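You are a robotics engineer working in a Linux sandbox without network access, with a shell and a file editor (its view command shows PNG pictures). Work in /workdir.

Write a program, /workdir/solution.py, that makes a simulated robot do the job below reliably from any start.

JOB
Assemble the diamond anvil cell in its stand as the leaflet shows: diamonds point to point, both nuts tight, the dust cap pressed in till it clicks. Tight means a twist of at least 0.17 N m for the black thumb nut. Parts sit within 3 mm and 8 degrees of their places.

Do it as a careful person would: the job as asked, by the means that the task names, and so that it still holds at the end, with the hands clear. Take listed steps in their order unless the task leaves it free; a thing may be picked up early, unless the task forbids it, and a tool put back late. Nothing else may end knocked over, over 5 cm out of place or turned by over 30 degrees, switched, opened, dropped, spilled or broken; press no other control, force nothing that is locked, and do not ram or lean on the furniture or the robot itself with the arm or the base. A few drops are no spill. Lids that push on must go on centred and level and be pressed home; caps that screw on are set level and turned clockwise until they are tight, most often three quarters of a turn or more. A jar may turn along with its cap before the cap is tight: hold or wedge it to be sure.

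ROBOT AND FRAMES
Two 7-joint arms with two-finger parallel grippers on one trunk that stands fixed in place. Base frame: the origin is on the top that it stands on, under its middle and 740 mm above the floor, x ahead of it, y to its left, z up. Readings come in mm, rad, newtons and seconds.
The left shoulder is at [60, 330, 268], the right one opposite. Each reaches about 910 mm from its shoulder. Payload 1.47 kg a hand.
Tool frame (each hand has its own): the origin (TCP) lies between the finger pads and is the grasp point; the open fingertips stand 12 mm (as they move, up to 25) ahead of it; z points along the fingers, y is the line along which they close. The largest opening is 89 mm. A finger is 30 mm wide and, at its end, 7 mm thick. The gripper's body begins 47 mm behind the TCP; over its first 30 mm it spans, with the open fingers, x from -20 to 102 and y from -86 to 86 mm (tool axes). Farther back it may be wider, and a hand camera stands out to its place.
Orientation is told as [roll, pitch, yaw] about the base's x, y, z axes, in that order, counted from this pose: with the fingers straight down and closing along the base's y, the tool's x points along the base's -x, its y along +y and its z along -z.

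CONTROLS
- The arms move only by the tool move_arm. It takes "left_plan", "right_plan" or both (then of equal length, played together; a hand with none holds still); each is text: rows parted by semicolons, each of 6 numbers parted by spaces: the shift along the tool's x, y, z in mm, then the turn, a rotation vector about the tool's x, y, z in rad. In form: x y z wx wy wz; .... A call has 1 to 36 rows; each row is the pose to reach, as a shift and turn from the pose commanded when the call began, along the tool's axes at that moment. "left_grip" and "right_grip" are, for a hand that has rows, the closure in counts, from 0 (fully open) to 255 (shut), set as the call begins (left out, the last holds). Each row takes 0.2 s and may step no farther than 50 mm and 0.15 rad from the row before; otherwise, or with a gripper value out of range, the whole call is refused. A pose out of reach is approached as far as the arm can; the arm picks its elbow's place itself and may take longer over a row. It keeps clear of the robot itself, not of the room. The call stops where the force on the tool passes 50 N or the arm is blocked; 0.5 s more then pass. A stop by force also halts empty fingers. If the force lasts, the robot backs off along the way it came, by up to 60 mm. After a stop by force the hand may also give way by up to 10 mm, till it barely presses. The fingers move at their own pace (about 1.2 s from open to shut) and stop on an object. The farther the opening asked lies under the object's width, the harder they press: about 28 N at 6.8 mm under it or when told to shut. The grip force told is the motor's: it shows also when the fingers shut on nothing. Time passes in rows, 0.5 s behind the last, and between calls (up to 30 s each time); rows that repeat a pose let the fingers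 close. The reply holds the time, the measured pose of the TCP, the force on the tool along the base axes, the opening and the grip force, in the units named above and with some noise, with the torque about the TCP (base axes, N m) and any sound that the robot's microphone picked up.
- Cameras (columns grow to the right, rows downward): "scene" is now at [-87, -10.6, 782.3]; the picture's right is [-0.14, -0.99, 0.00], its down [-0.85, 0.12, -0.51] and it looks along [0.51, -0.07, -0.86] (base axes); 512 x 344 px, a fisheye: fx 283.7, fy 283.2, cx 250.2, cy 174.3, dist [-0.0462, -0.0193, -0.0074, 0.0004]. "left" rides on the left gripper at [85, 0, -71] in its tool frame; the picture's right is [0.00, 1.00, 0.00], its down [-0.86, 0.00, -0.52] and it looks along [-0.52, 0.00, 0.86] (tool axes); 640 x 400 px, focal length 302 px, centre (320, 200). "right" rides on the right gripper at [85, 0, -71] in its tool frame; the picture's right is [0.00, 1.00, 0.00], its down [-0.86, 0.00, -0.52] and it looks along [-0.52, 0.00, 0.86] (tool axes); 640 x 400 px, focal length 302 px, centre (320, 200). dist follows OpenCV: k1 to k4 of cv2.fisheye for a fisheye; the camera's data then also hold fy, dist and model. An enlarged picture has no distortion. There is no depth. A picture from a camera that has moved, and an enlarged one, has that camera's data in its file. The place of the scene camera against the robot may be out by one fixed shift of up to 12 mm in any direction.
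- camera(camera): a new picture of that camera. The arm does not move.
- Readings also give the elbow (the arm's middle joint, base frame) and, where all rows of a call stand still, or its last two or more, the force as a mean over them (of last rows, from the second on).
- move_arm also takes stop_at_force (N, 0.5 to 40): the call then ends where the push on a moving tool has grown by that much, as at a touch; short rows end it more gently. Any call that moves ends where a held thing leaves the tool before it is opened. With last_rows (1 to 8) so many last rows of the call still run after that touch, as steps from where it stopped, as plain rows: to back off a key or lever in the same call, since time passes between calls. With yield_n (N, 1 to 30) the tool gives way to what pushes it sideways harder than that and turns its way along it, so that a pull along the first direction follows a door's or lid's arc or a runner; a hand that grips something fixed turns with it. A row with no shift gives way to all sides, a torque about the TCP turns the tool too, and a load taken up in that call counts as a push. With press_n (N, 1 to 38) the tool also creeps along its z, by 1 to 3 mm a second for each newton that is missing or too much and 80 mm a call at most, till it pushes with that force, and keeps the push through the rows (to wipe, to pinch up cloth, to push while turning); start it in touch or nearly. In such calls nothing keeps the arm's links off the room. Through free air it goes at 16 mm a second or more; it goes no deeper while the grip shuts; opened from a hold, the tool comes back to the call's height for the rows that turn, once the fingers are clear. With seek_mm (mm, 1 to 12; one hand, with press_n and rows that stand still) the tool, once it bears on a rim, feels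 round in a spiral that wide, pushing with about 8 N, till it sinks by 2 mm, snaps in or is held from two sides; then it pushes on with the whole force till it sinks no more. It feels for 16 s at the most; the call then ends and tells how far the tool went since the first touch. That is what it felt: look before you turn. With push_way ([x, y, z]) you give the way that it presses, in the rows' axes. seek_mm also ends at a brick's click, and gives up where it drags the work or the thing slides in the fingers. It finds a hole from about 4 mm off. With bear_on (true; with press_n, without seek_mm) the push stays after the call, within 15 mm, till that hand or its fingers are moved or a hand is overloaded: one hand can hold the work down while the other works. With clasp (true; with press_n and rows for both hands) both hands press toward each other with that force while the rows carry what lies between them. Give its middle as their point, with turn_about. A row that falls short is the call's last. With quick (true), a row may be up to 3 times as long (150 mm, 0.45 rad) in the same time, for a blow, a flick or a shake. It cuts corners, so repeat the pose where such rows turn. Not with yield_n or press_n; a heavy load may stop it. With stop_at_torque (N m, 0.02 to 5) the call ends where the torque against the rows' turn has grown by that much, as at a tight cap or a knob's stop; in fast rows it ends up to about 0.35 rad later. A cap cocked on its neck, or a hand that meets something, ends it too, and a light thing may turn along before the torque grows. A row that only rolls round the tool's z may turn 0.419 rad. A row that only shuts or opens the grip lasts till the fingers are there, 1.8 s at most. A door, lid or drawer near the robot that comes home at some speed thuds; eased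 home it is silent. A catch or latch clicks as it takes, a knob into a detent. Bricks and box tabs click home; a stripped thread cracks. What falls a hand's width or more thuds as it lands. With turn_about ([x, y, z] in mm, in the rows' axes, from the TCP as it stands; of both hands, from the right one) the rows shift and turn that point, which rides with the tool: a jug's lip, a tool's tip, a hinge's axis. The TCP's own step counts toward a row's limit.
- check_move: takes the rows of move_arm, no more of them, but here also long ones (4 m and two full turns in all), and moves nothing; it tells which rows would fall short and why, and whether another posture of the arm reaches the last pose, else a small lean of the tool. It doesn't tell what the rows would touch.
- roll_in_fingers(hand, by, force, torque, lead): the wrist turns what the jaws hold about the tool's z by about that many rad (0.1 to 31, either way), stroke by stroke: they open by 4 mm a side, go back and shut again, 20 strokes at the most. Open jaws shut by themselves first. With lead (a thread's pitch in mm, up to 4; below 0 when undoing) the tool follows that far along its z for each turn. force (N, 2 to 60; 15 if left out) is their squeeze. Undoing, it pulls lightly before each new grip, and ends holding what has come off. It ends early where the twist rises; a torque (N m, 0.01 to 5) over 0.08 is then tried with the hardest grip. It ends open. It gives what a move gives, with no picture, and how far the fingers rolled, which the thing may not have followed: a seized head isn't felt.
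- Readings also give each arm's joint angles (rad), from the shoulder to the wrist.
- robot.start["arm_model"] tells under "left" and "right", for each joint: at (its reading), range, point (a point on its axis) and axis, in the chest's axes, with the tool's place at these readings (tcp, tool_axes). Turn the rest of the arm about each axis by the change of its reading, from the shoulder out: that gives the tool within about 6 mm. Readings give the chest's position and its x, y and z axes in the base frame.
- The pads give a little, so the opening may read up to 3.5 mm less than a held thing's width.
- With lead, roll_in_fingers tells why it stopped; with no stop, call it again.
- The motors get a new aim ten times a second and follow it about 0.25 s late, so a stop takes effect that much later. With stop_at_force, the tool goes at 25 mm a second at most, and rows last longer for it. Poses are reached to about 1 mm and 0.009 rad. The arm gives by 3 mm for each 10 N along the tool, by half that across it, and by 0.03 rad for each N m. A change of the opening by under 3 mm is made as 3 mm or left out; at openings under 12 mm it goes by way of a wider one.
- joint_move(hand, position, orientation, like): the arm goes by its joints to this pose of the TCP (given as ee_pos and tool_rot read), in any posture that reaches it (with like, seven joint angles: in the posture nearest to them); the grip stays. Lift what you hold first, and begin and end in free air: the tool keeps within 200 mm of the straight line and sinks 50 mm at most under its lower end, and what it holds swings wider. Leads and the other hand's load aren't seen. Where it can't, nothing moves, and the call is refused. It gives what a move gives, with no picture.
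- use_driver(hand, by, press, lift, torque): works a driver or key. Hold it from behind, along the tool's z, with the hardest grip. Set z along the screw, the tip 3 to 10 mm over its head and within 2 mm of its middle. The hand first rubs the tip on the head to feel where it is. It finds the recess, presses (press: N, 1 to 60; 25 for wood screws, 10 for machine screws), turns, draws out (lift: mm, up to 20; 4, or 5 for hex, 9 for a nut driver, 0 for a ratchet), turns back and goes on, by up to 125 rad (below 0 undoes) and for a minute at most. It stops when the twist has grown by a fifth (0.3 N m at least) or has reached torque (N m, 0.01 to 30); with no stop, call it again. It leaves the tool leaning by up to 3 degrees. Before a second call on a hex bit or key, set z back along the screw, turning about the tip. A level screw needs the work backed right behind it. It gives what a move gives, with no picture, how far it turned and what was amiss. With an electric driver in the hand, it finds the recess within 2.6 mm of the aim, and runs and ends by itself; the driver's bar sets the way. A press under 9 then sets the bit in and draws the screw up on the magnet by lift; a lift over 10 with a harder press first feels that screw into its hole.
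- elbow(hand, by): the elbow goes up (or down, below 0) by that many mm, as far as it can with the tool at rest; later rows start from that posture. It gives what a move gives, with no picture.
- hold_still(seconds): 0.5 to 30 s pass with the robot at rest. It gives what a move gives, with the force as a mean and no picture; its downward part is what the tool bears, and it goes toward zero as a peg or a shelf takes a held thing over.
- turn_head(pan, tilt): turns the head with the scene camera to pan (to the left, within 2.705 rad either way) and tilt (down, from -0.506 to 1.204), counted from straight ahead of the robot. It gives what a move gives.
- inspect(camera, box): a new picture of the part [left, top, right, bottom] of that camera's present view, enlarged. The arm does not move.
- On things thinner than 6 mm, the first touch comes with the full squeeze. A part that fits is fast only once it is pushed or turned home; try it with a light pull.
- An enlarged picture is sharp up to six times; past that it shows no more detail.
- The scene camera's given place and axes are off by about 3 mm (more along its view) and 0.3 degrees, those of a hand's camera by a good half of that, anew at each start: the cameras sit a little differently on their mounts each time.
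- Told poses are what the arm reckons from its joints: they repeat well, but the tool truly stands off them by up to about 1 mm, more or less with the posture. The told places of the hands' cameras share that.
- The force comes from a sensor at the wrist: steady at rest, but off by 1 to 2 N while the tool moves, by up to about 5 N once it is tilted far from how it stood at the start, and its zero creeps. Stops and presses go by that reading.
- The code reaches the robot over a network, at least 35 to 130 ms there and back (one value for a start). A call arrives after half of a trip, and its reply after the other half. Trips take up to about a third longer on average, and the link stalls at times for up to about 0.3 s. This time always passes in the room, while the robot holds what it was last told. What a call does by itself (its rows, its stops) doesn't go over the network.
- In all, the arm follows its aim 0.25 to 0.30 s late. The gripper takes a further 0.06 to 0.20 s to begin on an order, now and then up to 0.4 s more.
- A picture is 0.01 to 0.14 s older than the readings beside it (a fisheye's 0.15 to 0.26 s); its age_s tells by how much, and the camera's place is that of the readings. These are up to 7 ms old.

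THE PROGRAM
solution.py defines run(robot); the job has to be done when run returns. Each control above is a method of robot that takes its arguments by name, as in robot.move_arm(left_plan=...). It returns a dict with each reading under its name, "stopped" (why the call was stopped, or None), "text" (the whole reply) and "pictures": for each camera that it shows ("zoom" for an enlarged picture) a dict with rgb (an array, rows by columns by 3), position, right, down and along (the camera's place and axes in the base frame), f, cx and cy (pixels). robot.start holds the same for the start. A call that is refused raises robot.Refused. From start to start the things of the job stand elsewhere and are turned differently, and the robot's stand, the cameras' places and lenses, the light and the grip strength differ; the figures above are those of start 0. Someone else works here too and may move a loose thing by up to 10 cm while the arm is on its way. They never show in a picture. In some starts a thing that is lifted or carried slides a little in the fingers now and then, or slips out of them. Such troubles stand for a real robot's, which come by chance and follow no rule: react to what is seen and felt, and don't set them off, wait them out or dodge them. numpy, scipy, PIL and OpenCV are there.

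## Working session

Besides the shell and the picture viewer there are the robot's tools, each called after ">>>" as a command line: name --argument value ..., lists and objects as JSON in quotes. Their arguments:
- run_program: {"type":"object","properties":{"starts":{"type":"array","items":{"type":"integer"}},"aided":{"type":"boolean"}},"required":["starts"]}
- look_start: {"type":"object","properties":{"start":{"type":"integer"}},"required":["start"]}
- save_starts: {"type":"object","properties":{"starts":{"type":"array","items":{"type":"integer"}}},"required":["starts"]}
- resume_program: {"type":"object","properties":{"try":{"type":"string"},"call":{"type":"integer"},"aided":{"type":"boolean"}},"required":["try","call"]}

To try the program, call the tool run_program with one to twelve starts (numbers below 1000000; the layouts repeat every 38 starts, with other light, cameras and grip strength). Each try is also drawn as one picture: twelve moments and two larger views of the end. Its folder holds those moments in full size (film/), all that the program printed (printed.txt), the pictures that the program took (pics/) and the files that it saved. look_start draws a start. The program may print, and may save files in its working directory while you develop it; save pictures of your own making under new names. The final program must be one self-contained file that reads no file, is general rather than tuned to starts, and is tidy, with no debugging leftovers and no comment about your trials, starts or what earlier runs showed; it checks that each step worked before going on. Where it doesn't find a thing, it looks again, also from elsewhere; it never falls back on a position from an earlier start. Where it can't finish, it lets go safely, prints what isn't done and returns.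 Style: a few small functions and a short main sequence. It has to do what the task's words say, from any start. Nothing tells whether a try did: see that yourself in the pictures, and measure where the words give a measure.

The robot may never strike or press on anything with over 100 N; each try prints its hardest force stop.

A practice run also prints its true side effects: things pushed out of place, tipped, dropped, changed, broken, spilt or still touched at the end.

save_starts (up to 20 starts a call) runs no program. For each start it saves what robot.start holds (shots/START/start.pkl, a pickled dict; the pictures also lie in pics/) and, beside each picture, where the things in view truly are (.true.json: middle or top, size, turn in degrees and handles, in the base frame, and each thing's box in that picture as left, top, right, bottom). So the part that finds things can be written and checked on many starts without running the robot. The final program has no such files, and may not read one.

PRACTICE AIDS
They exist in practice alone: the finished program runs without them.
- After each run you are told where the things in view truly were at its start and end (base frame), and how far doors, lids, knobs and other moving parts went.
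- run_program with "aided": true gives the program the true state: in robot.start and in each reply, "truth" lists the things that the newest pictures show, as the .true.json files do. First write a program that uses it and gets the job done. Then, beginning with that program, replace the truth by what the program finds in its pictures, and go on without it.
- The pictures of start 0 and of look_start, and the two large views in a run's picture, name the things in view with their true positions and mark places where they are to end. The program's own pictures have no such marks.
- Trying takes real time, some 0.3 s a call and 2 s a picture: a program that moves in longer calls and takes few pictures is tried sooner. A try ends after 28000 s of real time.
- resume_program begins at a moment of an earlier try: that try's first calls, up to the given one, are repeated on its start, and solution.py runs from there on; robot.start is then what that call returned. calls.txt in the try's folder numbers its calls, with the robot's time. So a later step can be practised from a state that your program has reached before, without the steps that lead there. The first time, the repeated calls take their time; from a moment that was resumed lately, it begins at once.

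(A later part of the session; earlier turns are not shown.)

```bash
cd /workdir && cat src/d_vision.py
```

```text
# ---------------------------------------------------------------- seeing

class View:
    """A picture from an arm's camera, with the things that stand in its way."""

    def __init__(self, picture, arm):
        self.rgb, self.arm = picture["rgb"].astype(np.float32), arm
        self.f, self.middle = picture["f"], np.array([picture["cx"], picture["cy"]]) - 0.5
        self.told = pose(picture["position"])
        self.told[:3, :3] = Rotation.from_matrix(np.transpose([picture[k] for k in ("right", "down", "along")])).as_matrix()
        self.blockers = []
        self.clear = np.pad(np.ones(np.subtract(self.rgb.shape[:2], 8), np.uint8), 4)

    @property
    def camera(self):
        return self.told @ self.arm.mount

    def project(self, points):
        p = apply(inv(self.camera), points)
        return self.middle + self.f * p[..., :2] / np.maximum(p[..., 2:], 1)

    def sample(self, pixels, image=None):
        flat = pixels.reshape(len(pixels), -1, 2).astype(np.float32)
        found = cv2.remap(self.rgb if image is None else image, flat, None, cv2.INTER_LINEAR,
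                          borderMode=cv2.BORDER_REPLICATE)
        return found.reshape(*pixels.shape[:-1], *found.shape[2:])

    def outline(self, points):
        """The pixels that the hull of these points takes up."""
        hull = cv2.convexHull(self.project(points).clip(-3e4, 3e4).round().astype(np.int32))
        return cv2.fillConvexPoly(np.zeros_like(self.clear), hull, 1) > 0

    def without(self, things, grown=3):
        """The same view with these things masked out."""
        view = copy.copy(self)
        for piece in [p for thing in things for p in thing.pieces(grown)]:
            view.clear = view.clear * ~self.outline(piece)
        return view

    def covers(self, points):
        pixels = self.project(points).clip(0, np.subtract(self.clear.shape[::-1], 1)).astype(int)
        return self.clear[pixels[..., 1], pixels[..., 0]] > 0

    def shows(self, points):
        """Which of these points lie in the picture, with nothing known in front of them."""
        seen = self.covers(points)
        for thing in self.blockers:
            back = inv(thing.pose)
            seen &= ~thing.solid.hides(apply(back, points), apply(back, self.camera[:3, 3]), np.r_[1:20:2, 20:100:5])
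        return seen

    def edges(self, solid, T):
        """The solid's visible pieces of edge, in its own frame."""
        edges = solid.edges(apply(inv(T), self.camera[:3, 3]))
        return edges[self.shows(apply(T, edges[:, [0, 7]].reshape(-1, 3))).reshape(-1, 2).all(1)]

    def plan(self, centre, half, cell):
        """The picture as it falls on a level grid, and which of the grid's points it covers."""
        points, blur = grid(centre, half, cell), 0.4 * cell * self.f / norm(self.camera[:3, 3] - centre)
        return self.sample(self.project(points), cv2.GaussianBlur(self.rgb, (0, 0), blur)), self.covers(points)

    def tints(self):
        """Redness, blueness and lightness of each pixel, against the table's colour."""
        r, g, b = np.moveaxis(np.log(cv2.GaussianBlur(self.rgb, (0, 0), 0.8) / self.arm.white + 0.08), -1, 0)
        return np.stack([r - g, b - g, (r + g + b) / 3], -1)


def edge_maps(image, seen):
    """How plainly an edge runs across each of eight directions at each pixel, below 0 where there is none."""
    image = cv2.GaussianBlur(np.log(image + 15), (0, 0), 0.7)
    down, across = np.gradient(image, axis=(0, 1))
    slopes = [norm(down * np.cos(a) + across * np.sin(a), axis=-1) for a in np.arange(8) * PI / 8]
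    maps = [np.maximum(slopes[k] - slopes[k - 4], 0) for k in range(8)]
    return np.array([(m / (m + 0.06) - 0.25) * seen for m in maps], np.float32)


def search(solid, views, turns, centre, reach, rises, cell):
    """For each rotation the place near centre where the solid's edges match best, best first."""
    n, middle = round(reach / cell), centre + solid.face * UP
    half = reach + 1.5 * norm(solid.creases, axis=-1).max() + 2 * max(np.abs(rises))
    maps = [edge_maps(*view.plan(middle, half, cell)) for view in views]
    size, found = maps[0].shape[1], []
    for turn in turns:
        T, total = moved_to(turn, centre), 0
        for view, m in zip(views, maps):
            eye = view.camera[:3, 3] - middle
            points = apply(T, solid.edges(apply(inv(T), eye + middle))[:, 1::2]) - middle
            flat = (eye + (points - eye) * eye[2] / (eye[2] - points[..., 2:]))[..., :2] / cell
            steady = abs(points[..., 2]) * reach < 2 * cell * eye[2]
            run = np.gradient(flat, axis=1)[steady]
            way = np.round(np.arctan2(run[:, 0], -run[:, 1]) * 8 / PI).astype(int) % 8
            slides = np.round(np.outer(rises, -eye[:2] / eye[2]) / cell).astype(int)
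            k = n + np.abs(slides).max()
            at = np.clip(np.round(flat[steady]).astype(int) + size // 2 - k, 0, size - 2 * k - 1)
            windows = np.lib.stride_tricks.sliding_window_view(m, (2 * k + 1,) * 2, (1, 2))
            score = np.tensordot(norm(run, axis=1).astype(np.float32) * cell, windows[way, at[:, 0], at[:, 1]], 1)
            total = total + np.array([score[a:a + 2 * n + 1, b:b + 2 * n + 1] for a, b in slides + k - n])
        z, x, y = np.unravel_index(total.argmax(), total.shape)
        found.append((total.max(), shifted(T, ((x - n) * cell, (y - n) * cell, rises[z]))))
    return [T for _, T in sorted(found, key=lambda f: -f[0])]


def match_edges(view, points, slack):
    """Look across each piece of edge for the real one: its normal, how far off it lies (px) and how plain it is."""
    pixels = view.project(points)
    scale = view.f / norm(points.mean((0, 1)) - view.camera[:3, 3])
    normals = unit(np.gradient(pixels, axis=1))[..., ::-1] * (1, -1)
    steps = np.arange(-np.ceil(5 * slack * scale) - 8, np.ceil(5 * slack * scale) + 9) / 2
    colours = view.sample(pixels[:, :, None] + steps[:, None] * normals[:, :, None]).mean(1)
    width = max(1.6, 0.5 * slack * scale)
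    slope = norm(ndimage.gaussian_filter1d(colours, width, axis=1, order=1, mode="nearest"), axis=-1) * (width + 2)
    contrast = slope / (ndimage.gaussian_filter1d(colours.mean(-1), 2 * width, axis=1, mode="nearest") + 15)
    plain = (contrast ** 2 / (contrast ** 2 + 0.05 ** 2))[:, 1:-1]
    left, mid, right = slope[:, :-2], slope[:, 1:-1], slope[:, 2:]
    offsets = steps[1:-1] + 0.25 * (right - left) / np.maximum(2 * mid - left - right, 1e-6)
    merit = (mid > left) & (mid >= right)
    merit = merit * plain * np.exp(-0.5 * (offsets / max(slack * scale, 0.9)) ** 2)
    best = merit.argmax(1)[:, None]
    merit, offsets = np.take_along_axis(merit, best, 1)[:, 0], np.take_along_axis(offsets, best, 1)[:, 0]
    return normals[:, 3:5].mean(1), np.where(merit > 0, offsets, 0), merit, norm(pixels[:, 7] - pixels[:, 0], axis=1) / scale


def nudged(T, step):
    """A pose shifted by step[:3] and turned about its own origin by step[3:], along the base's axes."""
    return moved_to(pose(turn=step[3:]) @ T, T[:3, 3] + step[:3])


def edge_equations(view, solid, T, slack):
    """Weighted linear equations for a nudge of the solid and of the camera, and the edges' merits and lengths."""
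    points = apply(T, view.edges(solid, T))
    if len(points) < 3:
        return np.zeros((0, 13)), np.zeros(0), np.zeros(0)
    normals, offsets, merit, lengths = match_edges(view, points, slack)
    mid = points[:, 3:5].mean(1)
    p = apply(inv(view.camera), mid)
    own = view.f / p[:, 2:] * np.c_[normals, -(normals * p[:, :2]).sum(1) / p[:, 2]]
    pull = own @ view.camera[:3, :3].T
    rows = np.c_[pull, np.cross(mid - T[:3, 3], pull), -own, -np.cross(p, own), offsets]
    return rows * (np.sqrt(merit) * p[:, 2] / view.f / max(slack, 0.1))[:, None], merit, lengths


Match = namedtuple("Match", "solid pose score share")
LOOSE, LEVEL = (5, 5, 5, 0.5, 0.5, 0.5), (20, 20, 0.005, 1e-5, 1e-5, 0.2)


def fit(solid, views, T, slack=0.8, free=LOOSE):
    """Draw a pose onto the pictures' edges, from about slack away; free is how far it may shift and turn."""
    moved, stiff = np.zeros(6), np.diag(1 / np.square(free))
    for s in [*np.geomspace(slack, 0.15, 7), 0.12, 0.12]:
        rows, merit, lengths = map(np.concatenate, zip(*[edge_equations(v, solid, T, s) for v in views]))
        step = np.linalg.solve(rows[:, :6].T @ rows[:, :6] + stiff, rows[:, :6].T @ rows[:, 12] - stiff @ moved)
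        T, moved = nudged(T, step), moved + step
    return Match(solid, T, (merit - 0.35) @ lengths, merit @ lengths / max(lengths.sum(), 1))


def best(matches):
    return max(matches, key=lambda match: match.score, default=None)


def fit_mount(arm, views, T):
    """Work out where a camera truly sits on its hand, from views all round the stand. Gives the stand's pose."""
    arm.mount = pose()
    moved, stiff = np.zeros(12), np.diag(1 / np.square([*LEVEL, 3, 3, 3, 0.005, 0.005, 0.005]))
    for slack in [*np.geomspace(3, 0.15, 14), 0.12, 0.12]:
        rows, merit, lengths = map(np.concatenate, zip(*[edge_equations(v, GUIDES, T, slack) for v in views]))
        step = np.linalg.solve(rows[:, :12].T @ rows[:, :12] + stiff, rows[:, :12].T @ rows[:, 12] - stiff @ moved)
        T, moved = nudged(T, step[:6]), moved + step
        arm.mount = pose(moved[6:9], moved[9:])
    if merit @ lengths < 0.6 * lengths.sum():
        raise Trouble("the pictures of the stand do not agree")
    return T


def find_level(solid, views, centre, reach, swing):
    """A large thing that stands on the table within reach of centre, turned by up to swing either way."""
    coarse = search(solid, views, map(spin, np.arange(-swing, swing, 0.03)), np.array([*centre, 0.0]), reach, [0], 4)
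    finer = [search(solid, views, [T @ spin(a) for a in (-0.02, 0, 0.02)], T[:3, 3], 40, [0], 2.5)[0] for T in coarse[:3]]
    return best(fit(solid, views, T, 2.5, LEVEL) for T in finer)


def unlike(tints, colours):
    """Squared distance of tints from the nearest of some colours, in units of their usual spread."""
    return np.min([(((tints - colour) / (0.1, 0.1, 0.3)) ** 2).sum(-1) for colour in colours], 0)


def blots(view, things, colours):
    """For each pixel, how surely it has one of these colours instead of that of the known thing or table there."""
    tints = view.tints()
    expected = np.zeros_like(tints)
    slabs = [p for thing in things for p in thing.pieces() if np.ptp(p[:, 0]) > 40]
    for piece in sorted(slabs, key=lambda p: p[:, 2].max()):
        inside = view.outline(piece) & (view.clear > 0)
        if inside.any():
            expected[inside] = np.median(tints[inside], 0)
    return np.clip(np.sqrt(unlike(tints, [expected])) - np.sqrt(unlike(tints, colours)), 0, 2).astype(np.float32) / 2


def convincing(match, views):
    """Whether most of a part's edges were found, with its own colour between them."""
    colours, core = KINDS[match.solid].colours, Thing(match.solid, match.pose).points(-1.5)
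    if not colours or match.share > 0.66:
        return match.share > 0.52
    return match.share > 0.45 and np.mean(np.concatenate([unlike(v.tints()[v.outline(core)], colours) for v in views]) < 8) > 0.5


def attitudes(solid):
    """The rotations in which a loose part may be found."""
    if solid in PLATENS:
        return [spin(a) for a in np.arange(0, PI, 0.06)]
    return leanings(np.linspace(0, PI / 2, 7) if solid in EITHER_WAY_UP else np.linspace(0, PI, 13), 0.26)


def sharpen(solid, views, T, lean, reach):
    """The best match close to a pose, leaning from it by up to so much."""
    turns = [turn @ T for turn in leanings(np.linspace(0, lean, 5), lean / 4)]
    found = search(solid, views, turns, T[:3, 3], reach, np.linspace(-reach, reach, 11), reach / 8)
    return best(fit(solid, views, T, reach / 6) for T in found[:4])


def find_part(solid, views, centre, reach):
    """The likeliest pose of a part within reach of a point."""
    if solid in (*PLATENS, PIN):
        return sharpen(solid, views, search(solid, views, attitudes(solid), centre, reach, range(-9, 10, 2), 1.5)[0], 0.32, 7)
    found = search(solid, views, attitudes(solid), centre, reach, range(-9, 10), 0.5)
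    rough = best(fit(solid, views, T, 0.6) for T in found[:6])
    end_for_end = along(rough.pose, sum(KINDS[solid].band)) @ FLIP
    return best([rough, *[sharpen(solid, views, T, 0.16, 2) for T in (rough.pose, end_for_end)]])
```

```bash
cd /workdir && cat src/e_arm.py src/f_ground.py src/g_bench.py
```

```text
# ---------------------------------------------------------------- the arms

LENS = np.array([85.0, 0, -71])
WIDE_OPEN = 88.7


def tool(at, yaw, pitch=0):
    """A pose of the tool with its fingers down; a positive pitch swings the camera's side up."""
    return pose(at) @ spin(yaw) @ pose(turn=(0, pitch, 0)) @ FLIP


def viewpoint(point, distance, yaw, slant, pitch=0):
    """The tool's pose from which its camera sees a point at a slant from the fingers' direction."""
    T = tool((0, 0, 0), yaw, pitch)
    return moved_to(T, point - apply(T, LENS + distance * np.array([-np.sin(slant), 0, np.cos(slant)])))


def lean_and_yaw(T):
    """A tool's rotation as a turn about the vertical, followed by a lean (a level rotation vector)."""
    upright = T @ FLIP
    lean = leaning(tilt(upright), heading(upright[:3, 2]))
    return rotvec(lean), heading((inv(lean) @ upright)[:3, 0])


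def tip(opening):
    """How far the fingertips stand ahead of the TCP."""
    return np.interp(opening, (0, 12, 26, 33, 47, 61, 75, 89), (24.6, 25.5, 25.5, 24.9, 23.5, 21.2, 17.3, 12.5))


def fingers(opening):
    """Blocks in the tool's frame: two fingertips, two fingers, then their links."""
    return [(0, s * (opening + thick) / 2, wide / 2, thick / 2, tip(opening) - back, tip(opening) - front)
            for wide, thick, front, back in ((30, 7, 0, 12), (30, 13, 11, 42), (32, 26, 42, 62), (38, 40, 62, 90))
            for s in SIDES]


class Arm:
    def __init__(self, robot, name):
        self.robot, self.name = robot, name
        self.side = 1 if name == "left" else -1
        self.shoulder = np.array([60, 330 * self.side, 268])
        self.mount, self.white, self.load = np.eye(4), None, None
        self.read(robot.start)
        self.lens = View(robot.start["pictures"][name], self)
        self.lens.told = inv(self.pose) @ self.lens.told

    def read(self, reply):
        self.reply = reply
        turn = Rotation.from_euler("xyz", reply[self.name + "_tool_rot"]).as_rotvec()
        self.aim = self.pose = pose(reply[self.name + "_ee_pos"], turn) @ FLIP
        self.opening = reply[self.name + "_gripper_width"]
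        self.wrist = self.side * reply[self.name + "_joint angles"][6]
        return reply

    def outward(self, point):
        """The yaw in the middle of the wrist's range, with the hand over this point."""
        return heading(point - self.shoulder) + PI

    def rows(self, poses):
        rows, last = [], np.zeros(3)
        for T in poses:
            step = inv(self.aim) @ T
            last = min((rotvec(step) + 2 * PI * k * unit(rotvec(step)) for k in (0, 1, -1)), key=lambda v: norm(v - last))
            rows.append(" ".join(f"{v:.4f}" for v in (*step[:3, 3], *last)))
        return {self.name + "_plan": "; ".join(rows)}

    def play(self, poses, opening=None, **options):
        """One call of move_arm. The aim is kept by reckoning, since the pose that is read jitters about it."""
        if opening is not None:
            options[self.name + "_grip"] = round(255 * (1 - min(opening / WIDE_OPEN, 1)))
        trust = max(0.3, 1 - 60 / (60 + norm(poses[-1][:3, 3] - self.aim[:3, 3])))
        reply = self.read(self.robot.move_arm(**self.rows(poses), **options))
        off = inv(poses[-1]) @ self.pose
        if not reply["stopped"] and "press_n" not in options and norm(off[:3, 3]) < 2.5 and norm(rotvec(off)) < 0.03:
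            self.aim = poses[-1] @ pose(trust * off[:3, 3], trust * rotvec(off))
        return reply

    def path(self, goals, stride, turn):
        """Poses that lead through the goals in short steps, with the wrist kept inside its range."""
        lean, yaw = lean_and_yaw(self.aim)
        at, poses = self.aim[:3, 3], []
        yaw += 2 * PI * round((self.wrist + self.outward(at) - yaw) / (2 * PI))
        for goal in goals:
            (new_lean, new_yaw), to = lean_and_yaw(goal), goal[:3, 3]
            new_yaw = self.outward(to) + wrap(new_yaw - self.outward(to))
            n = int(max(norm(to - at) / stride, np.hypot(norm(new_lean - lean), new_yaw - yaw) / turn)) + 1
            poses += [pose(at + k * (to - at), lean + k * (new_lean - lean)) @ spin(yaw + k * (new_yaw - yaw)) @ FLIP
                      for k in np.arange(1, n + 1) / n]
            at, lean, yaw = to, new_lean, new_yaw
        return poses

    def can(self, *goals):
        return "fall short" not in self.robot.check_move(**self.rows(self.path(goals, 100, 0.5)))["text"]

    def go(self, *goals, stride=40, opening=None):
        poses = self.path(goals, stride, 0.13)
        poses += poses[-1:] * 2
        for first in range(0, len(poses), 36):
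            if self.play(poses[first:first + 36], opening)["stopped"]:
                raise Trouble(f"the {self.name} arm {self.reply['stopped']}")
        if norm(self.pose[:3, 3] - goals[-1][:3, 3]) > 5:
            raise Trouble(f"the {self.name} arm fell short")

    def feel(self, goal, force, stride=4):
        """Go toward a pose till something pushes back. Tells whether something did."""
        return bool(self.play(self.path([goal], stride, 0.05)[:36], stop_at_force=force)["stopped"])

    def grip(self, opening):
        self.play([self.aim], opening)

    def view(self, centre=None, half=None):
        """A picture from the hand's camera: the whole, or an enlarged part that spans half to each side of a point."""
        if centre is None:
            picture = self.robot.camera(camera=self.name)["pictures"][self.name]
        else:
            ball = apply(inv(self.pose), centre) + half * np.r_[np.eye(3), -np.eye(3)] @ self.lens.camera[:3, :3].T
            pixels = np.clip(self.lens.project(ball), 0, self.lens.rgb.shape[1::-1])
            box = [int(v) for v in (*pixels.min(0), *pixels.max(0))]
            picture = self.robot.inspect(camera=self.name, box=box)["pictures"]["zoom"]
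        return View(picture, self).without([Thing(Solid(blocks=fingers(self.opening)[:6]), self.pose)], 0)


# ---------------------------------------------------------------- room for the hand

TOUCH = 30


def skin(blocks, spacing):
    """Points on the faces of blocks."""
    points = []
    for x, y, dx, dy, foot, top in blocks:
        spans = (x - dx, x + dx), (y - dy, y + dy), (foot, top)
        p = np.stack(np.meshgrid(*[np.linspace(a, b, int((b - a) / spacing) + 2) for a, b in spans]), -1)
        points.append(p[~ndimage.binary_erosion(np.ones(p.shape[:3]))])
    return np.concatenate(points)


@lru_cache(None)
def hand_points(opening):
    """Points on the fingers, and points on the rest of the gripper, its camera and the wrist."""
    blocks = fingers(opening) + [(8, 0, 28, 52, -125, -47), (72, 0, 38, 18, -100, -47)]
    wrist = [circle(0, 0, z, 38 if z > -150 else 50)[:, 0] for z in range(-80, -320, -14)]
    return skin(blocks[:4], 3.5), np.concatenate([skin(blocks[4:], 12), *wrist])


class Ground:
    """The heights of some things on a map with cells of 1 mm, also grown sideways by a few margins."""
    CORNER, SIZE = np.array([-250, -850]), np.array([1100, 1600])

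    def __init__(self, things):
        heights = np.zeros(self.SIZE, np.float32)
        for piece in sorted([p for thing in things for p in thing.pieces()], key=lambda p: p[:, 2].max()):
            cv2.fillConvexPoly(heights, cv2.convexHull(np.int32(self.cells(piece)[::-1]).T), piece[:, 2].max())
        self.maps = {margin: cv2.dilate(heights, disc(margin)) for margin in (0, 1, 3, 5, 14)}

    def cells(self, points):
        return tuple(np.clip((points[..., k] - self.CORNER[k] + 0.5).astype(int), 0, self.SIZE[k] - 1) for k in (0, 1))

    def height(self, points, margin=0):
        return self.maps[margin][self.cells(points)]

    def gap(self, points, margin):
        return (points[..., 2] - self.height(points, margin)).min()

    def crowding(self, T, opening):
        """A cost: 0 where the hand has plenty of room, about TOUCH or more where it would touch something."""
        tips, rest = (apply(T, points) for points in hand_points(round(opening)))
        wishes = (tips, 1, 1, 2, TOUCH), (tips, 3, 2, 2, 1.5), (rest, 5, 4, 10, TOUCH), (rest, 14, 15, 10, 1.5)
        return sum(weight * np.tanh(max(0, wish - self.gap(points, margin)) / scale)
                   for points, margin, wish, scale, weight in wishes)

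    def free_spots(self, near, room):
        """Level places with about this much room round them, and their costs."""
        points = grid((290, -80, 0), 330, 2)
        points[..., 2] = heights = self.height(points)
        level = (self.height(points, 3) == heights) & ((heights == 0) | (abs(heights - 8) < 0.1))
        cost = np.maximum(room - 2 * ndimage.distance_transform_edt(level), 0) ** 2 / 60
        cost += norm(points - near, axis=-1) / 300 + TOUCH * (abs(points[..., 0] - 280) > 130)
        return [(-value, point) for value, point in peaks(-cost, points, 8, 70)]

    def blobs(self, views, pictures):
        """The places just over the ground where these pictures of the views are brightest together."""
        points = grid((280, -110, 0), 420, 2)
        points[..., 2] = ndimage.grey_opening(self.height(points), 11) + 7
        total = sum(view.covers(points) * view.sample(view.project(points), p) for view, p in zip(views, pictures))
        share = ndimage.gaussian_filter(total / (sum(view.covers(points) for view in views) + 1), 2)
        ring = ndimage.percentile_filter(share, 80, footprint=disc(11) - np.pad(disc(10), 1))
        compact = ndimage.gaussian_filter(share - 0.9 * ring, 2) / (1 + ((points[..., 0] - 270) / 330) ** 6)
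        return peaks(compact, points, 12, 20)


# ---------------------------------------------------------------- the bench

PARKED = {"left": tool((330, 330, 280), PI), "right": tool((330, -500, 320), PI)}
LOOKOUTS = {"left": [tool((400, 110, 300), PI, 0.2), tool((290, 60, 300), PI), tool((260, 10, 300), PI / 2)],
            "right": [tool((420, -260, 300), PI, 0.2), tool((290, -240, 300), PI), tool((260, -170, 300), -PI / 2)]}
TALLEST_PART = 96
Option = namedtuple("Option", "cost arm pose detail")


def alike(A, B):
    return norm(A[:3, 3] - B[:3, 3]) < 40 and A[:3, 2] @ B[:3, 2] > 0.97 and A[:3, 0] @ B[:3, 0] > 0.8


def strain(arm, T):
    """A cost for leaning the hand, for pointing it away from its shoulder and for winding up its wrist."""
    yaw = arm.outward(T[:3, 3])
    away, wound = -T[0, 2] * np.cos(yaw) - T[1, 2] * np.sin(yaw), abs(wrap(lean_and_yaw(T)[1] - yaw))
    return (PI - tilt(T)) ** 2 + 40 * max(0, away - 0.4) + 0.1 * wound + 20 * max(0, wound - 2.5)


class Bench:
    """Both arms, and what is known about the things in front of them."""

    def __init__(self, robot):
        self.arms = [Arm(robot, name) for name in ("left", "right")]
        self.unparked, self.surveys = set(self.arms), 0
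        self.boards, self.scenery, self.loose, self.done = [], [], [], []
        self.stand, self.ground, self.failed_grasps = None, None, []

    @property
    def step(self):
        return STEPS[min(len(self.done), len(STEPS) - 1)]

    @property
    def seat(self):
        return self.stand @ self.step.pose

    @property
    def cell(self):
        return [Thing(STAND, self.stand)] + [Thing(step.solid, self.stand @ step.pose) for step in self.done]

    def remap(self):
        self.ground = Ground(self.boards + self.scenery + self.cell + self.loose)

    def use(self, arm):
        """Park every arm but this one."""
        for other in [a for a in self.arms if a in self.unparked and a is not arm]:
            other.go(*self.route(other, PARKED[other.name]))
        self.unparked = {arm}

    def route(self, arm, goal):
        """Up, across and down to a goal, well over everything on the way."""
        if self.ground is None:
            return [goal]
        points = np.concatenate([*hand_points(round(arm.opening)), *(arm.load.pieces() if arm.load else [])])
        swept = np.array([apply(T, points) - T[2, 3] * UP for T in [arm.aim, *arm.path([goal], 25, 0.2)]])
        level = min((np.maximum(self.ground.height(swept, 14), TALLEST_PART) - swept[..., 2]).max() + 14, 300)
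        return [shifted(T, max(0, level - T[2, 3]) * UP) for T in (arm.aim, goal)] + [goal]

    def travel(self, arm, goal, opening=None):
        self.use(arm)
        arm.go(*self.route(arm, goal), opening=opening)

    def options(self, arms, T, opening, cost=0, detail=None):
        """What it costs each of these arms to take a pose."""
        if T[2, 2] > -0.19:
            return []
        cost += self.ground.crowding(T, opening)
        return [Option(cost + strain(arm, T) + 12 * (arm is not arms[0]), arm, T, detail) for arm in arms]

    def choose(self, options, limit=1.7 * TOUCH):
        """The cheapest option that its arm can reach."""
        missed = []
        for option in sorted((o for o in options if o.cost < limit), key=lambda o: o.cost):
            if len(missed) < 60 and not any(o.arm is option.arm and alike(o.pose, option.pose) for o in missed):
                self.use(option.arm)
                if option.arm.can(*self.route(option.arm, option.pose)):
                    return option
                missed.append(option)
        raise Trouble("there is no room for the hand")

    def nearest_arms(self, point):
        return sorted(self.arms, key=lambda arm: apart(arm.shoulder, point) - 60 * (arm in self.unparked))

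    def viewpoints(self, arms, point, earlier):
        """Options for a free sight of a point, at a good angle to an earlier view."""
        for arm, swing, (slant, pitch), distance in product(arms, np.arange(-2.4, 2.5, 0.4),
                                                            ((0.5, 0), (0.3, -0.3), (0.25, -0.5)), (240, 300)):
            T = viewpoint(point, distance, arm.outward(point) + swing + 0.2 * np.sin(self.surveys), slant, pitch)
            sight = unit(apply(T, LENS) - point)
            hidden = self.ground.gap(point + np.outer(np.arange(14, 200, 2), sight), 1) < 0
            angles = [np.arccos(min(1, sight @ unit(view.camera[:3, 3] - point))) for view in earlier]
            cost = 3 * hidden - pitch + distance / 60 + 6 * sum(abs(a - 0.72) for a in angles) + 12 * (arm is not arms[0])
            yield from self.options([arm], T, WIDE_OPEN, cost + 0.4 * abs(abs(swing) - 0.8))

    def look(self, point, half):
        """Two enlarged views of a point, from different sides."""
        views, arms = [], self.nearest_arms(point)
        for _ in range(2):
            option = self.choose(self.viewpoints(arms, point, views))
            self.travel(option.arm, option.pose, WIDE_OPEN)
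            views.append(option.arm.view(point, half))
            views[-1].blockers = [thing for thing in self.boards + self.cell + self.loose if apart(thing.at, point) < 150]
        return views

    def look_round(self):
        """Views of the whole bench, each time from somewhat other places."""
        views, phase = [], 2.4 * self.surveys
        change = pose((25 * np.cos(phase) - 25, 50 * np.sin(phase), 0), (0, 0, 0.4 * np.sin(2 * phase)))
        self.surveys += 1
        for arm in self.arms:
            for T in LOOKOUTS[arm.name]:
                self.travel(arm, T @ change, WIDE_OPEN)
                views.append(arm.view())
            if arm.white is None:
                arm.white = np.median([view.plan(np.array([200, -50, 0.0]), 100, 4)[0] for view in views[-3:]], (0, 1, 2))
        return views
```

```bash
cd /workdir && cat src/h_survey.py src/i_hands.py src/j_main.py
```

```text
# ---------------------------------------------------------------- finding things

def find_stand(bench, views):
    match = find_level(STAND, [view.without(bench.boards, 0) for view in views], (290, -60), 230, PI / 2)
    if match.share < 0.5:
        raise Trouble("the stand is not in sight")
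    turned_round = bench.stand is not None and match.pose[:3, 0] @ bench.stand[:3, 0] < 0
    bench.stand = match.pose @ spin(PI * turned_round)


def calibrate(bench, arm):
    centre, views = bench.stand[:3, 3] + 25 * UP, []
    for swing, distance, slant in ((-2.6, 210, 0.3), (-1.75, 320, 0.55), (-0.9, 210, 0.5), (0, 320, 0.25),
                                   (0.9, 210, 0.3), (1.75, 320, 0.55), (2.6, 210, 0.5)):
        bench.travel(arm, viewpoint(centre, distance, arm.outward(centre) + swing, slant))
        views.append(arm.view(centre, 62))
    bench.stand = fit_mount(arm, views, bench.stand)


def find_furniture(bench, views):
    """The two boards, and the things round the bench that the hands must keep off."""
    found = bench.cell

    def add(solid, centre, reach, swing):
        match = find_level(solid, [view.without(found, 0) for view in views], centre[:2], reach, swing)
        found.append(Thing(solid, match.pose))
        return [found[-1]] if match.share > 0.35 else []

    boards = add(ANVIL_BOARD, (300, -270), 150, 0.3) + add(PLATEN_BOARD, (300, 100), 160, 0.4)
    if len(boards) < 2:
        raise Trouble("the boards are not in sight")
    basket = add(BASKET, apply(boards[0].pose, (170, 610, 0)), 70, 0.4)
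    leaflet = [Thing(LEAFLET, rim.pose) for rim in add(LEAFLET_RIM, apply(boards[0].pose, (175, 230, 0)), 70, 0.3)]
    bench.boards, bench.scenery = boards, [*basket, *leaflet, Thing(CART, boards[0].pose), Thing(ROBOT, pose())]


def follow_stand(bench, views):
    """Bring the stand's pose up to date, by its guides or by the uppermost platen in it."""
    mark = ([Thing(GUIDES, pose())] + [step for step in bench.done if step.solid in PLATENS])[-1]
    guess = shifted(bench.stand, -bench.stand[2, 3] * UP) @ mark.pose
    match = best(fit(mark.solid, views, guess, slack, (5, 5, 0.02, 1e-5, 1e-5, 0.1)) for slack in (1, 3))
    if match.share < 0.5:
        raise Trouble("the stand is not where it was")
    bench.stand = match.pose @ inv(mark.pose)


def examine(bench, solids, point, expected=None):
    """Look closely for a part of one of these kinds that is not known yet."""
    half, reach = (62, 15) if solids[0] in PLATENS else (42, 9) if solids[0] is PIN else (28, 9)
    views = bench.look(point, half)
    matches = [find_part(solid, views, point, reach) for solid in solids]
    if expected is not None:
        matches.append(fit(solids[0], views, expected, 1))
    known = bench.loose + bench.cell
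    match = best(m for m in matches if convincing(m, views))
    if match and all(norm(thing.at - match.pose[:3, 3]) > 6 for thing in known):
        return Thing(match.solid, match.pose)


def hunches(bench, views, solid):
    """Points at which a part may lie, likeliest first."""
    views = [view.without(bench.loose + [t for t in bench.cell if not t.solid.blocks]) for view in views]
    if KINDS[solid].colours:
        pictures = [blots(view, bench.boards + bench.cell, KINDS[solid].colours)
                    * np.float32(0.4 + 0.6 * view.without(bench.scenery).clear) for view in views]
        yield from [point for value, point in bench.ground.blobs(views, pictures) if value > 0.08][:6]
    else:
        if solid is PIN:
            yield from apply(bench.boards[0].pose, [(*holder, 38) for holder in PIN_HOLDERS])
        model, turns, y = (PIN, leanings([PI / 2], 0.1), -180) if solid is PIN else (DRILLED, attitudes(DRILLED), 60)
        hidden = bench.scenery + bench.cell
        for _ in range(3):
            views = [view.without(hidden) for view in views]
            hidden = [Thing(model, search(model, views, turns, np.array([280.0, y, 4]), 240, [-4, 0, 4], 2.5)[0])]
            yield hidden[0].at
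    if solid is bench.step.solid:
        yield bench.seat[:3, 3] + 4 * UP


def take_stock(bench, views):
    """Look for every part that is still needed and whose place is not known."""
    def missing(solid):
        return sum(s.solid is solid for s in STEPS) > sum(t.solid is solid for t in bench.done + bench.loose)

    small = CAP, ROCKER, GASKET, SPRING, NUT, ANVIL
    for family in PLATENS, (PIN,), small:
        for solid in filter(missing, family):
            for point in hunches(bench, views, solid):
                if all(apart(point, part.at) > 14 for part in bench.loose):
                    bench.loose += filter(None, [examine(bench, family, point)])
                    bench.remap()
                if not missing(solid):
                    break


def survey(bench):
    views = bench.look_round()
    find_stand(bench, views)
    if not bench.boards:
        for arm in reversed(bench.arms):
            calibrate(bench, arm)
        find_furniture(bench, views)
    bench.remap()
    take_stock(bench, views)


def next_part(bench):
    """The loose part that suits the present step best, freshly seen from near by."""
    def effort(part):
        upended = 0 if part.solid in EITHER_WAY_UP else tilt(part.pose @ bench.step.pose)
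        return apart(part.at, bench.seat[:3, 3]) > 60, round(upended / 0.2), apart(part.at, bench.seat[:3, 3])

    part = min((part for part in bench.loose if part.solid is bench.step.solid), key=effort, default=None)
    if part:
        bench.loose.remove(part)
        bench.remap()
        part = examine(bench, [part.solid], part.at, part.pose)
    if not part:
        raise Trouble("it is not in sight")
    return part


# ---------------------------------------------------------------- handling

SPARE = 6
DETOUR = 9
PITCHES = np.radians(np.arange(-90, 181, 15))
Hold = namedtuple("Hold", "pose width cost")


def spins(solid):
    """The turns about its own axis that leave a part as it was."""
    return [spin(a) for a in np.linspace(0, 2 * PI, 2 if solid in PLATENS else 24, endpoint=False)]


def holds(solid, pitches):
    """Ways to have a part between the fingers: the tool's pose when the part stands upright at the origin."""
    kind, (low, high) = KINDS[solid], KINDS[solid].band
    axis, end = np.outer(np.arange(low + 0.25, high, 0.5), UP), tip(kind.width)
    for pitch, across, deep in product(pitches, (0, 5, -5, 9, -9, 12, -12), (-1, 0, 1, 2, 3.5, 5)):
        T = tool((0, 0, max(high - 5, (low + high) / 2)), 0, pitch) @ pose((across, 0, deep - end))
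        x, _, z = apply(inv(T), axis).T
        grip = 0.5 * np.clip(np.minimum(15 - abs(x), end - z) / 3, 0, 1).sum() + 1.5
        if grip > 3.5 and (solid is not STUDDED or pitch == across == 0 and grip < kind.bite + 0.1):
            yield Hold(T, kind.width, 0.5 * max(0, kind.bite - grip) + 0.02 * deep + 0.05 * abs(across))
    if len(pitches) > 1 and kind.colours:
        z = solid.pieces[0][:, 2]
        for across, deep in product((0, 6, -6, 11, -11), (-3, -1, 1, 3)):
            T = tool((0, 0, (z.min() + z.max()) / 2), 0, PI / 2) @ spin(PI / 2) @ pose((across, 0, deep - end))
            yield Hold(T, np.ptp(z), 4 - deep + 0.05 * abs(across))


def seatings(bench, arms, hold):
    """Options for putting a part that is held in this way into its seat."""
    solid, seat = bench.step.solid, moved_to(bench.stand, bench.seat[:3, 3])
    askew, aside = PI - tilt(hold.pose), norm(inv(hold.pose)[:2, 3])
    if abs(hold.pose[2, 1]) > 0.2 or solid is NUT and (askew > 0.06 or aside > 1.6):
        return []
    return [option for turn in spins(solid)
            for option in bench.options(arms, seat @ turn @ hold.pose, hold.width + SPARE, 6 * askew, turn)]


def restings(solid, hold):
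    """Ways to set a held part down at the origin: the tool's poses, with a cost for how far from upright it will lie."""
    for pitch in np.radians(np.arange(-45, 76, 5)):
        T = tool((0, 0, 0), 0, pitch)
        part = Thing(solid, T @ inv(hold.pose))
        quarters = round(tilt(part.pose) / (PI / 2))
        wobble = abs(tilt(part.pose) - quarters * PI / 2) / (0.33 if quarters else KINDS[solid].steady + 1e-6)
        if wobble < 1 and (quarters or solid is not PIN):
            yield DETOUR * quarters + 3 * wobble ** 2, shifted(T, (*-part.at[:2], -part.points()[:, 2].min()))


def grasps(bench, part, pitches):
    """Options for picking a part up, each with its hold and whether it can go straight to its seat from there."""
    arms, bare = bench.nearest_arms(part.at), Ground([])
    T = part.pose @ moved_to(bench.step.pose, (0, 0, 0))
    if part.solid not in PLATENS:
        lean = min((0, PI / 2, PI), key=lambda level: abs(level - tilt(T)))
        T = pose(part.at) @ spin(heading(T[:3, 2])) @ pose(turn=(0, lean if abs(lean - tilt(T)) < 0.09 else tilt(T), 0))
    frames = [T @ end @ turn for turn in spins(part.solid) for end in [pose(), FLIP][:1 + (part.solid in EITHER_WAY_UP)]]
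    for hold in holds(part.solid, pitches):
        options = [option for frame in frames if frame[2, 2] > -0.1 or part.solid not in EITHER_WAY_UP
                   for option in bench.options(arms, frame @ hold.pose, hold.width + SPARE, hold.cost)]
        if not any(option.cost < 2 * TOUCH for option in options):
            continue
        direct = min([option.cost for option in seatings(bench, arms[:1], hold)], default=np.inf)
        detour = DETOUR + min([cost + bare.crowding(T, hold.width) for cost, T in restings(part.solid, hold)], default=np.inf)
        for option in options:
            blame = 6 * sum(alike(option.pose, T) for T in bench.failed_grasps)
            yield option._replace(cost=option.cost + min(direct, detour) + blame, detail=(hold, direct < detour))


def let_go(bench, arm, rise=20):
    """Open the fingers a little and draw them up. What they held lies loose from then on."""
    arm.grip(arm.opening + SPARE)
    if arm.load:
        bench.loose.append(Thing(arm.load.solid, arm.pose @ arm.load.pose))
        bench.remap()
    arm.load = None
    arm.go(shifted(arm.aim, rise * UP), stride=8)


def pick_up(bench, part):
    """Gives the arm that holds the part, and whether it can go straight to its seat."""
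    try:
        _, arm, T, (hold, direct) = bench.choose(grasps(bench, part, [0]), 3)
    except Trouble:
        _, arm, T, (hold, direct) = bench.choose(grasps(bench, part, PITCHES))
    bench.failed_grasps.append(T)
    way_in = unit(UP - T[2, 1] * T[:3, 1])
    bench.travel(arm, shifted(T, 50 * way_in), hold.width + SPARE)
    arm.go(shifted(T, 20 * way_in), stride=10)
    if arm.feel(T, 5) and norm(arm.pose[:3, 3] - T[:3, 3]) > 2.5:
        raise Trouble("the fingers met something on the way down")
    arm.grip(0)
    if abs(arm.opening - hold.width) > 2.5:
        let_go(bench, arm)
        raise Trouble("the fingers did not close on it")
    held = inv(arm.pose) @ T @ inv(hold.pose) @ moved_to(bench.step.pose, (0, 0, 0))
    arm.load = Thing(part.solid, shifted(held, (0, -(inv(arm.pose) @ T)[1, 3], 0)))
    arm.go(shifted(arm.aim, 25 * UP), stride=8)
    bench.failed_grasps.pop()
    return arm, direct


def check_hold(bench, arm):
    """See how the part really sits between the fingers."""
    solid, expected = arm.load.solid, arm.pose @ arm.load.pose
    views = [arm.view(expected[:3, 3], 60 if solid in PLATENS else 40 if solid is PIN else 22)]
    match = fit(solid, views, expected, 0.7, (1, 1, 1, 0.02, 0.02, 0.02))
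    slid = sharpen(solid, views, expected, 0.32, 6)
    match = slid if slid.score > 1.2 * match.score + 3 else match
    if not convincing(match, views):
        raise Trouble("it has moved in the fingers")
    arm.load.pose = inv(arm.pose) @ match.pose


def present_hold(bench, arm):
    return Hold(moved_to(bench.step.pose, (0, 0, 0)) @ inv(arm.load.pose), arm.opening, 0)


def set_down(bench, arm):
    """Put the held part on a free spot, as nearly upright as can be."""
    hold, solid = present_hold(bench, arm), arm.load.solid
    spots = bench.ground.free_spots(arm.pose[:3, 3], 70 if solid in (*PLATENS, PIN) else 42)
    T = bench.choose([option for (cost, T), (way, spot), turn in product(restings(solid, hold), spots, spins(None))
                      for option in bench.options([arm], shifted(turn @ T, spot), hold.width + SPARE, cost + way)], np.inf).pose
    bench.travel(arm, shifted(T, 30 * UP))
    arm.feel(shifted(T, 5 * UP), 4) or arm.feel(shifted(T, -8 * UP), 3, 1.2)
    let_go(bench, arm)


def lower(arm, height):
    """Bring the held part down till the tool is at this height; where it lands on a rim, feel round for the hole."""
    for _ in range(3):
        if not arm.feel(moved_to(arm.aim, (*arm.aim[:2, 3], height - 7)), 4, 2):
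            raise Trouble("it met nothing in its seat")
        if arm.pose[2, 3] < height + 1.5:
            return
        arm.play([arm.aim] * 3, press_n=8, seek_mm=3, push_way=list(-arm.aim[2, :3]))
    raise Trouble("it does not go into its seat")


def insert(bench, arm):
    """Carry the held part over the cell, check both in pictures and lower it into its seat."""
    _, _, T, turn = bench.choose(seatings(bench, [arm], present_hold(bench, arm)))
    centre = bench.stand[:3, 3] + 40 * UP
    bench.travel(arm, viewpoint(centre, 230, lean_and_yaw(T)[1], 0.2))
    check_hold(bench, arm)
    view = arm.view(centre, 65).without([Thing(arm.load.solid, arm.pose @ arm.load.pose)])
    view.blockers = bench.cell
    follow_stand(bench, [view])
    bench.remap()
    T = bench.choose([o for o in seatings(bench, [arm], present_hold(bench, arm)) if np.allclose(o.detail, turn)]).pose
    if arm.load.solid is NUT:
        T = shifted(T, NUT_TRAVEL * UP)
    bench.travel(arm, shifted(T, (KINDS[arm.load.solid].run + 10) * UP))
    lower(arm, T[2, 3] + CAP_TRAVEL * (arm.load.solid is CAP))


# ---------------------------------------------------------------- the job

NUT_TRAVEL, CAP_TRAVEL = 7.3, 4
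TRIES = 7


def screw_down(arm):
    for _ in range(5):
        reply = arm.read(arm.robot.roll_in_fingers(hand=arm.name, by=31, lead=1, torque=0.28))
        print("   roll", arm.pose[:3, 3], arm.opening, {k: v for k, v in reply.items() if not k.startswith(('left','right','truth','pict','text','chest','head'))})
        if reply["stopped"]:
            return


def press_home(arm):
    for _ in range(2):
        reply = arm.play([arm.aim] * 5, press_n=30, push_way=list(-arm.aim[2, :3]))
        print("   press", arm.pose[:3, 3], reply[arm.name + "_force"], {k: v for k, v in reply.items() if not k.startswith(('left','right','truth','pict','text','chest','head'))})


def seated(part, seat):
    turn = part.pose[:3, 2] @ seat[:3, 2]
    aligned = part.solid not in PLATENS or abs(part.pose[:3, 0] @ seat[:3, 0]) > np.cos(0.06)
    return aligned and norm(part.at - seat[:3, 3]) < 2.3 and (abs(turn) if part.solid in EITHER_WAY_UP else turn) > np.cos(0.1)


def advance(bench):
    """Look at the present step's part: tick it off if it sits in its place, else bring it nearer to that."""
    part = next_part(bench)
    if seated(part, bench.seat):
        bench.done.append(bench.step)
        return
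    arm, direct = pick_up(bench, part)
    if not direct:
        set_down(bench, arm)
        return
    insert(bench, arm)
    if part.solid is NUT:
        screw_down(arm)
    if part.solid is CAP:
        press_home(arm)
    let_go(bench, arm)


def empty_hands(bench):
    for arm in bench.arms:
        if arm.load:
            arm.grip(0)
            if arm.opening > 4:
                set_down(bench, arm)
            arm.load = None


def run(robot):
    bench, tries, lost = Bench(robot), Counter(), True
    while len(bench.done) < len(STEPS) and tries[bench.step] < TRIES:
        tries[bench.step] += 1
        try:
            if lost:
                empty_hands(bench)
                survey(bench)
                lost = False
            advance(bench)
        except (Trouble, robot.Refused) as trouble:
            print(f"{KINDS[bench.step.solid].name}: {trouble}")
            lost = True
    empty_hands(bench)
    bench.use(None)
    for step in STEPS[len(bench.done):]:
        print("Not done:", KINDS[step.solid].name)
```

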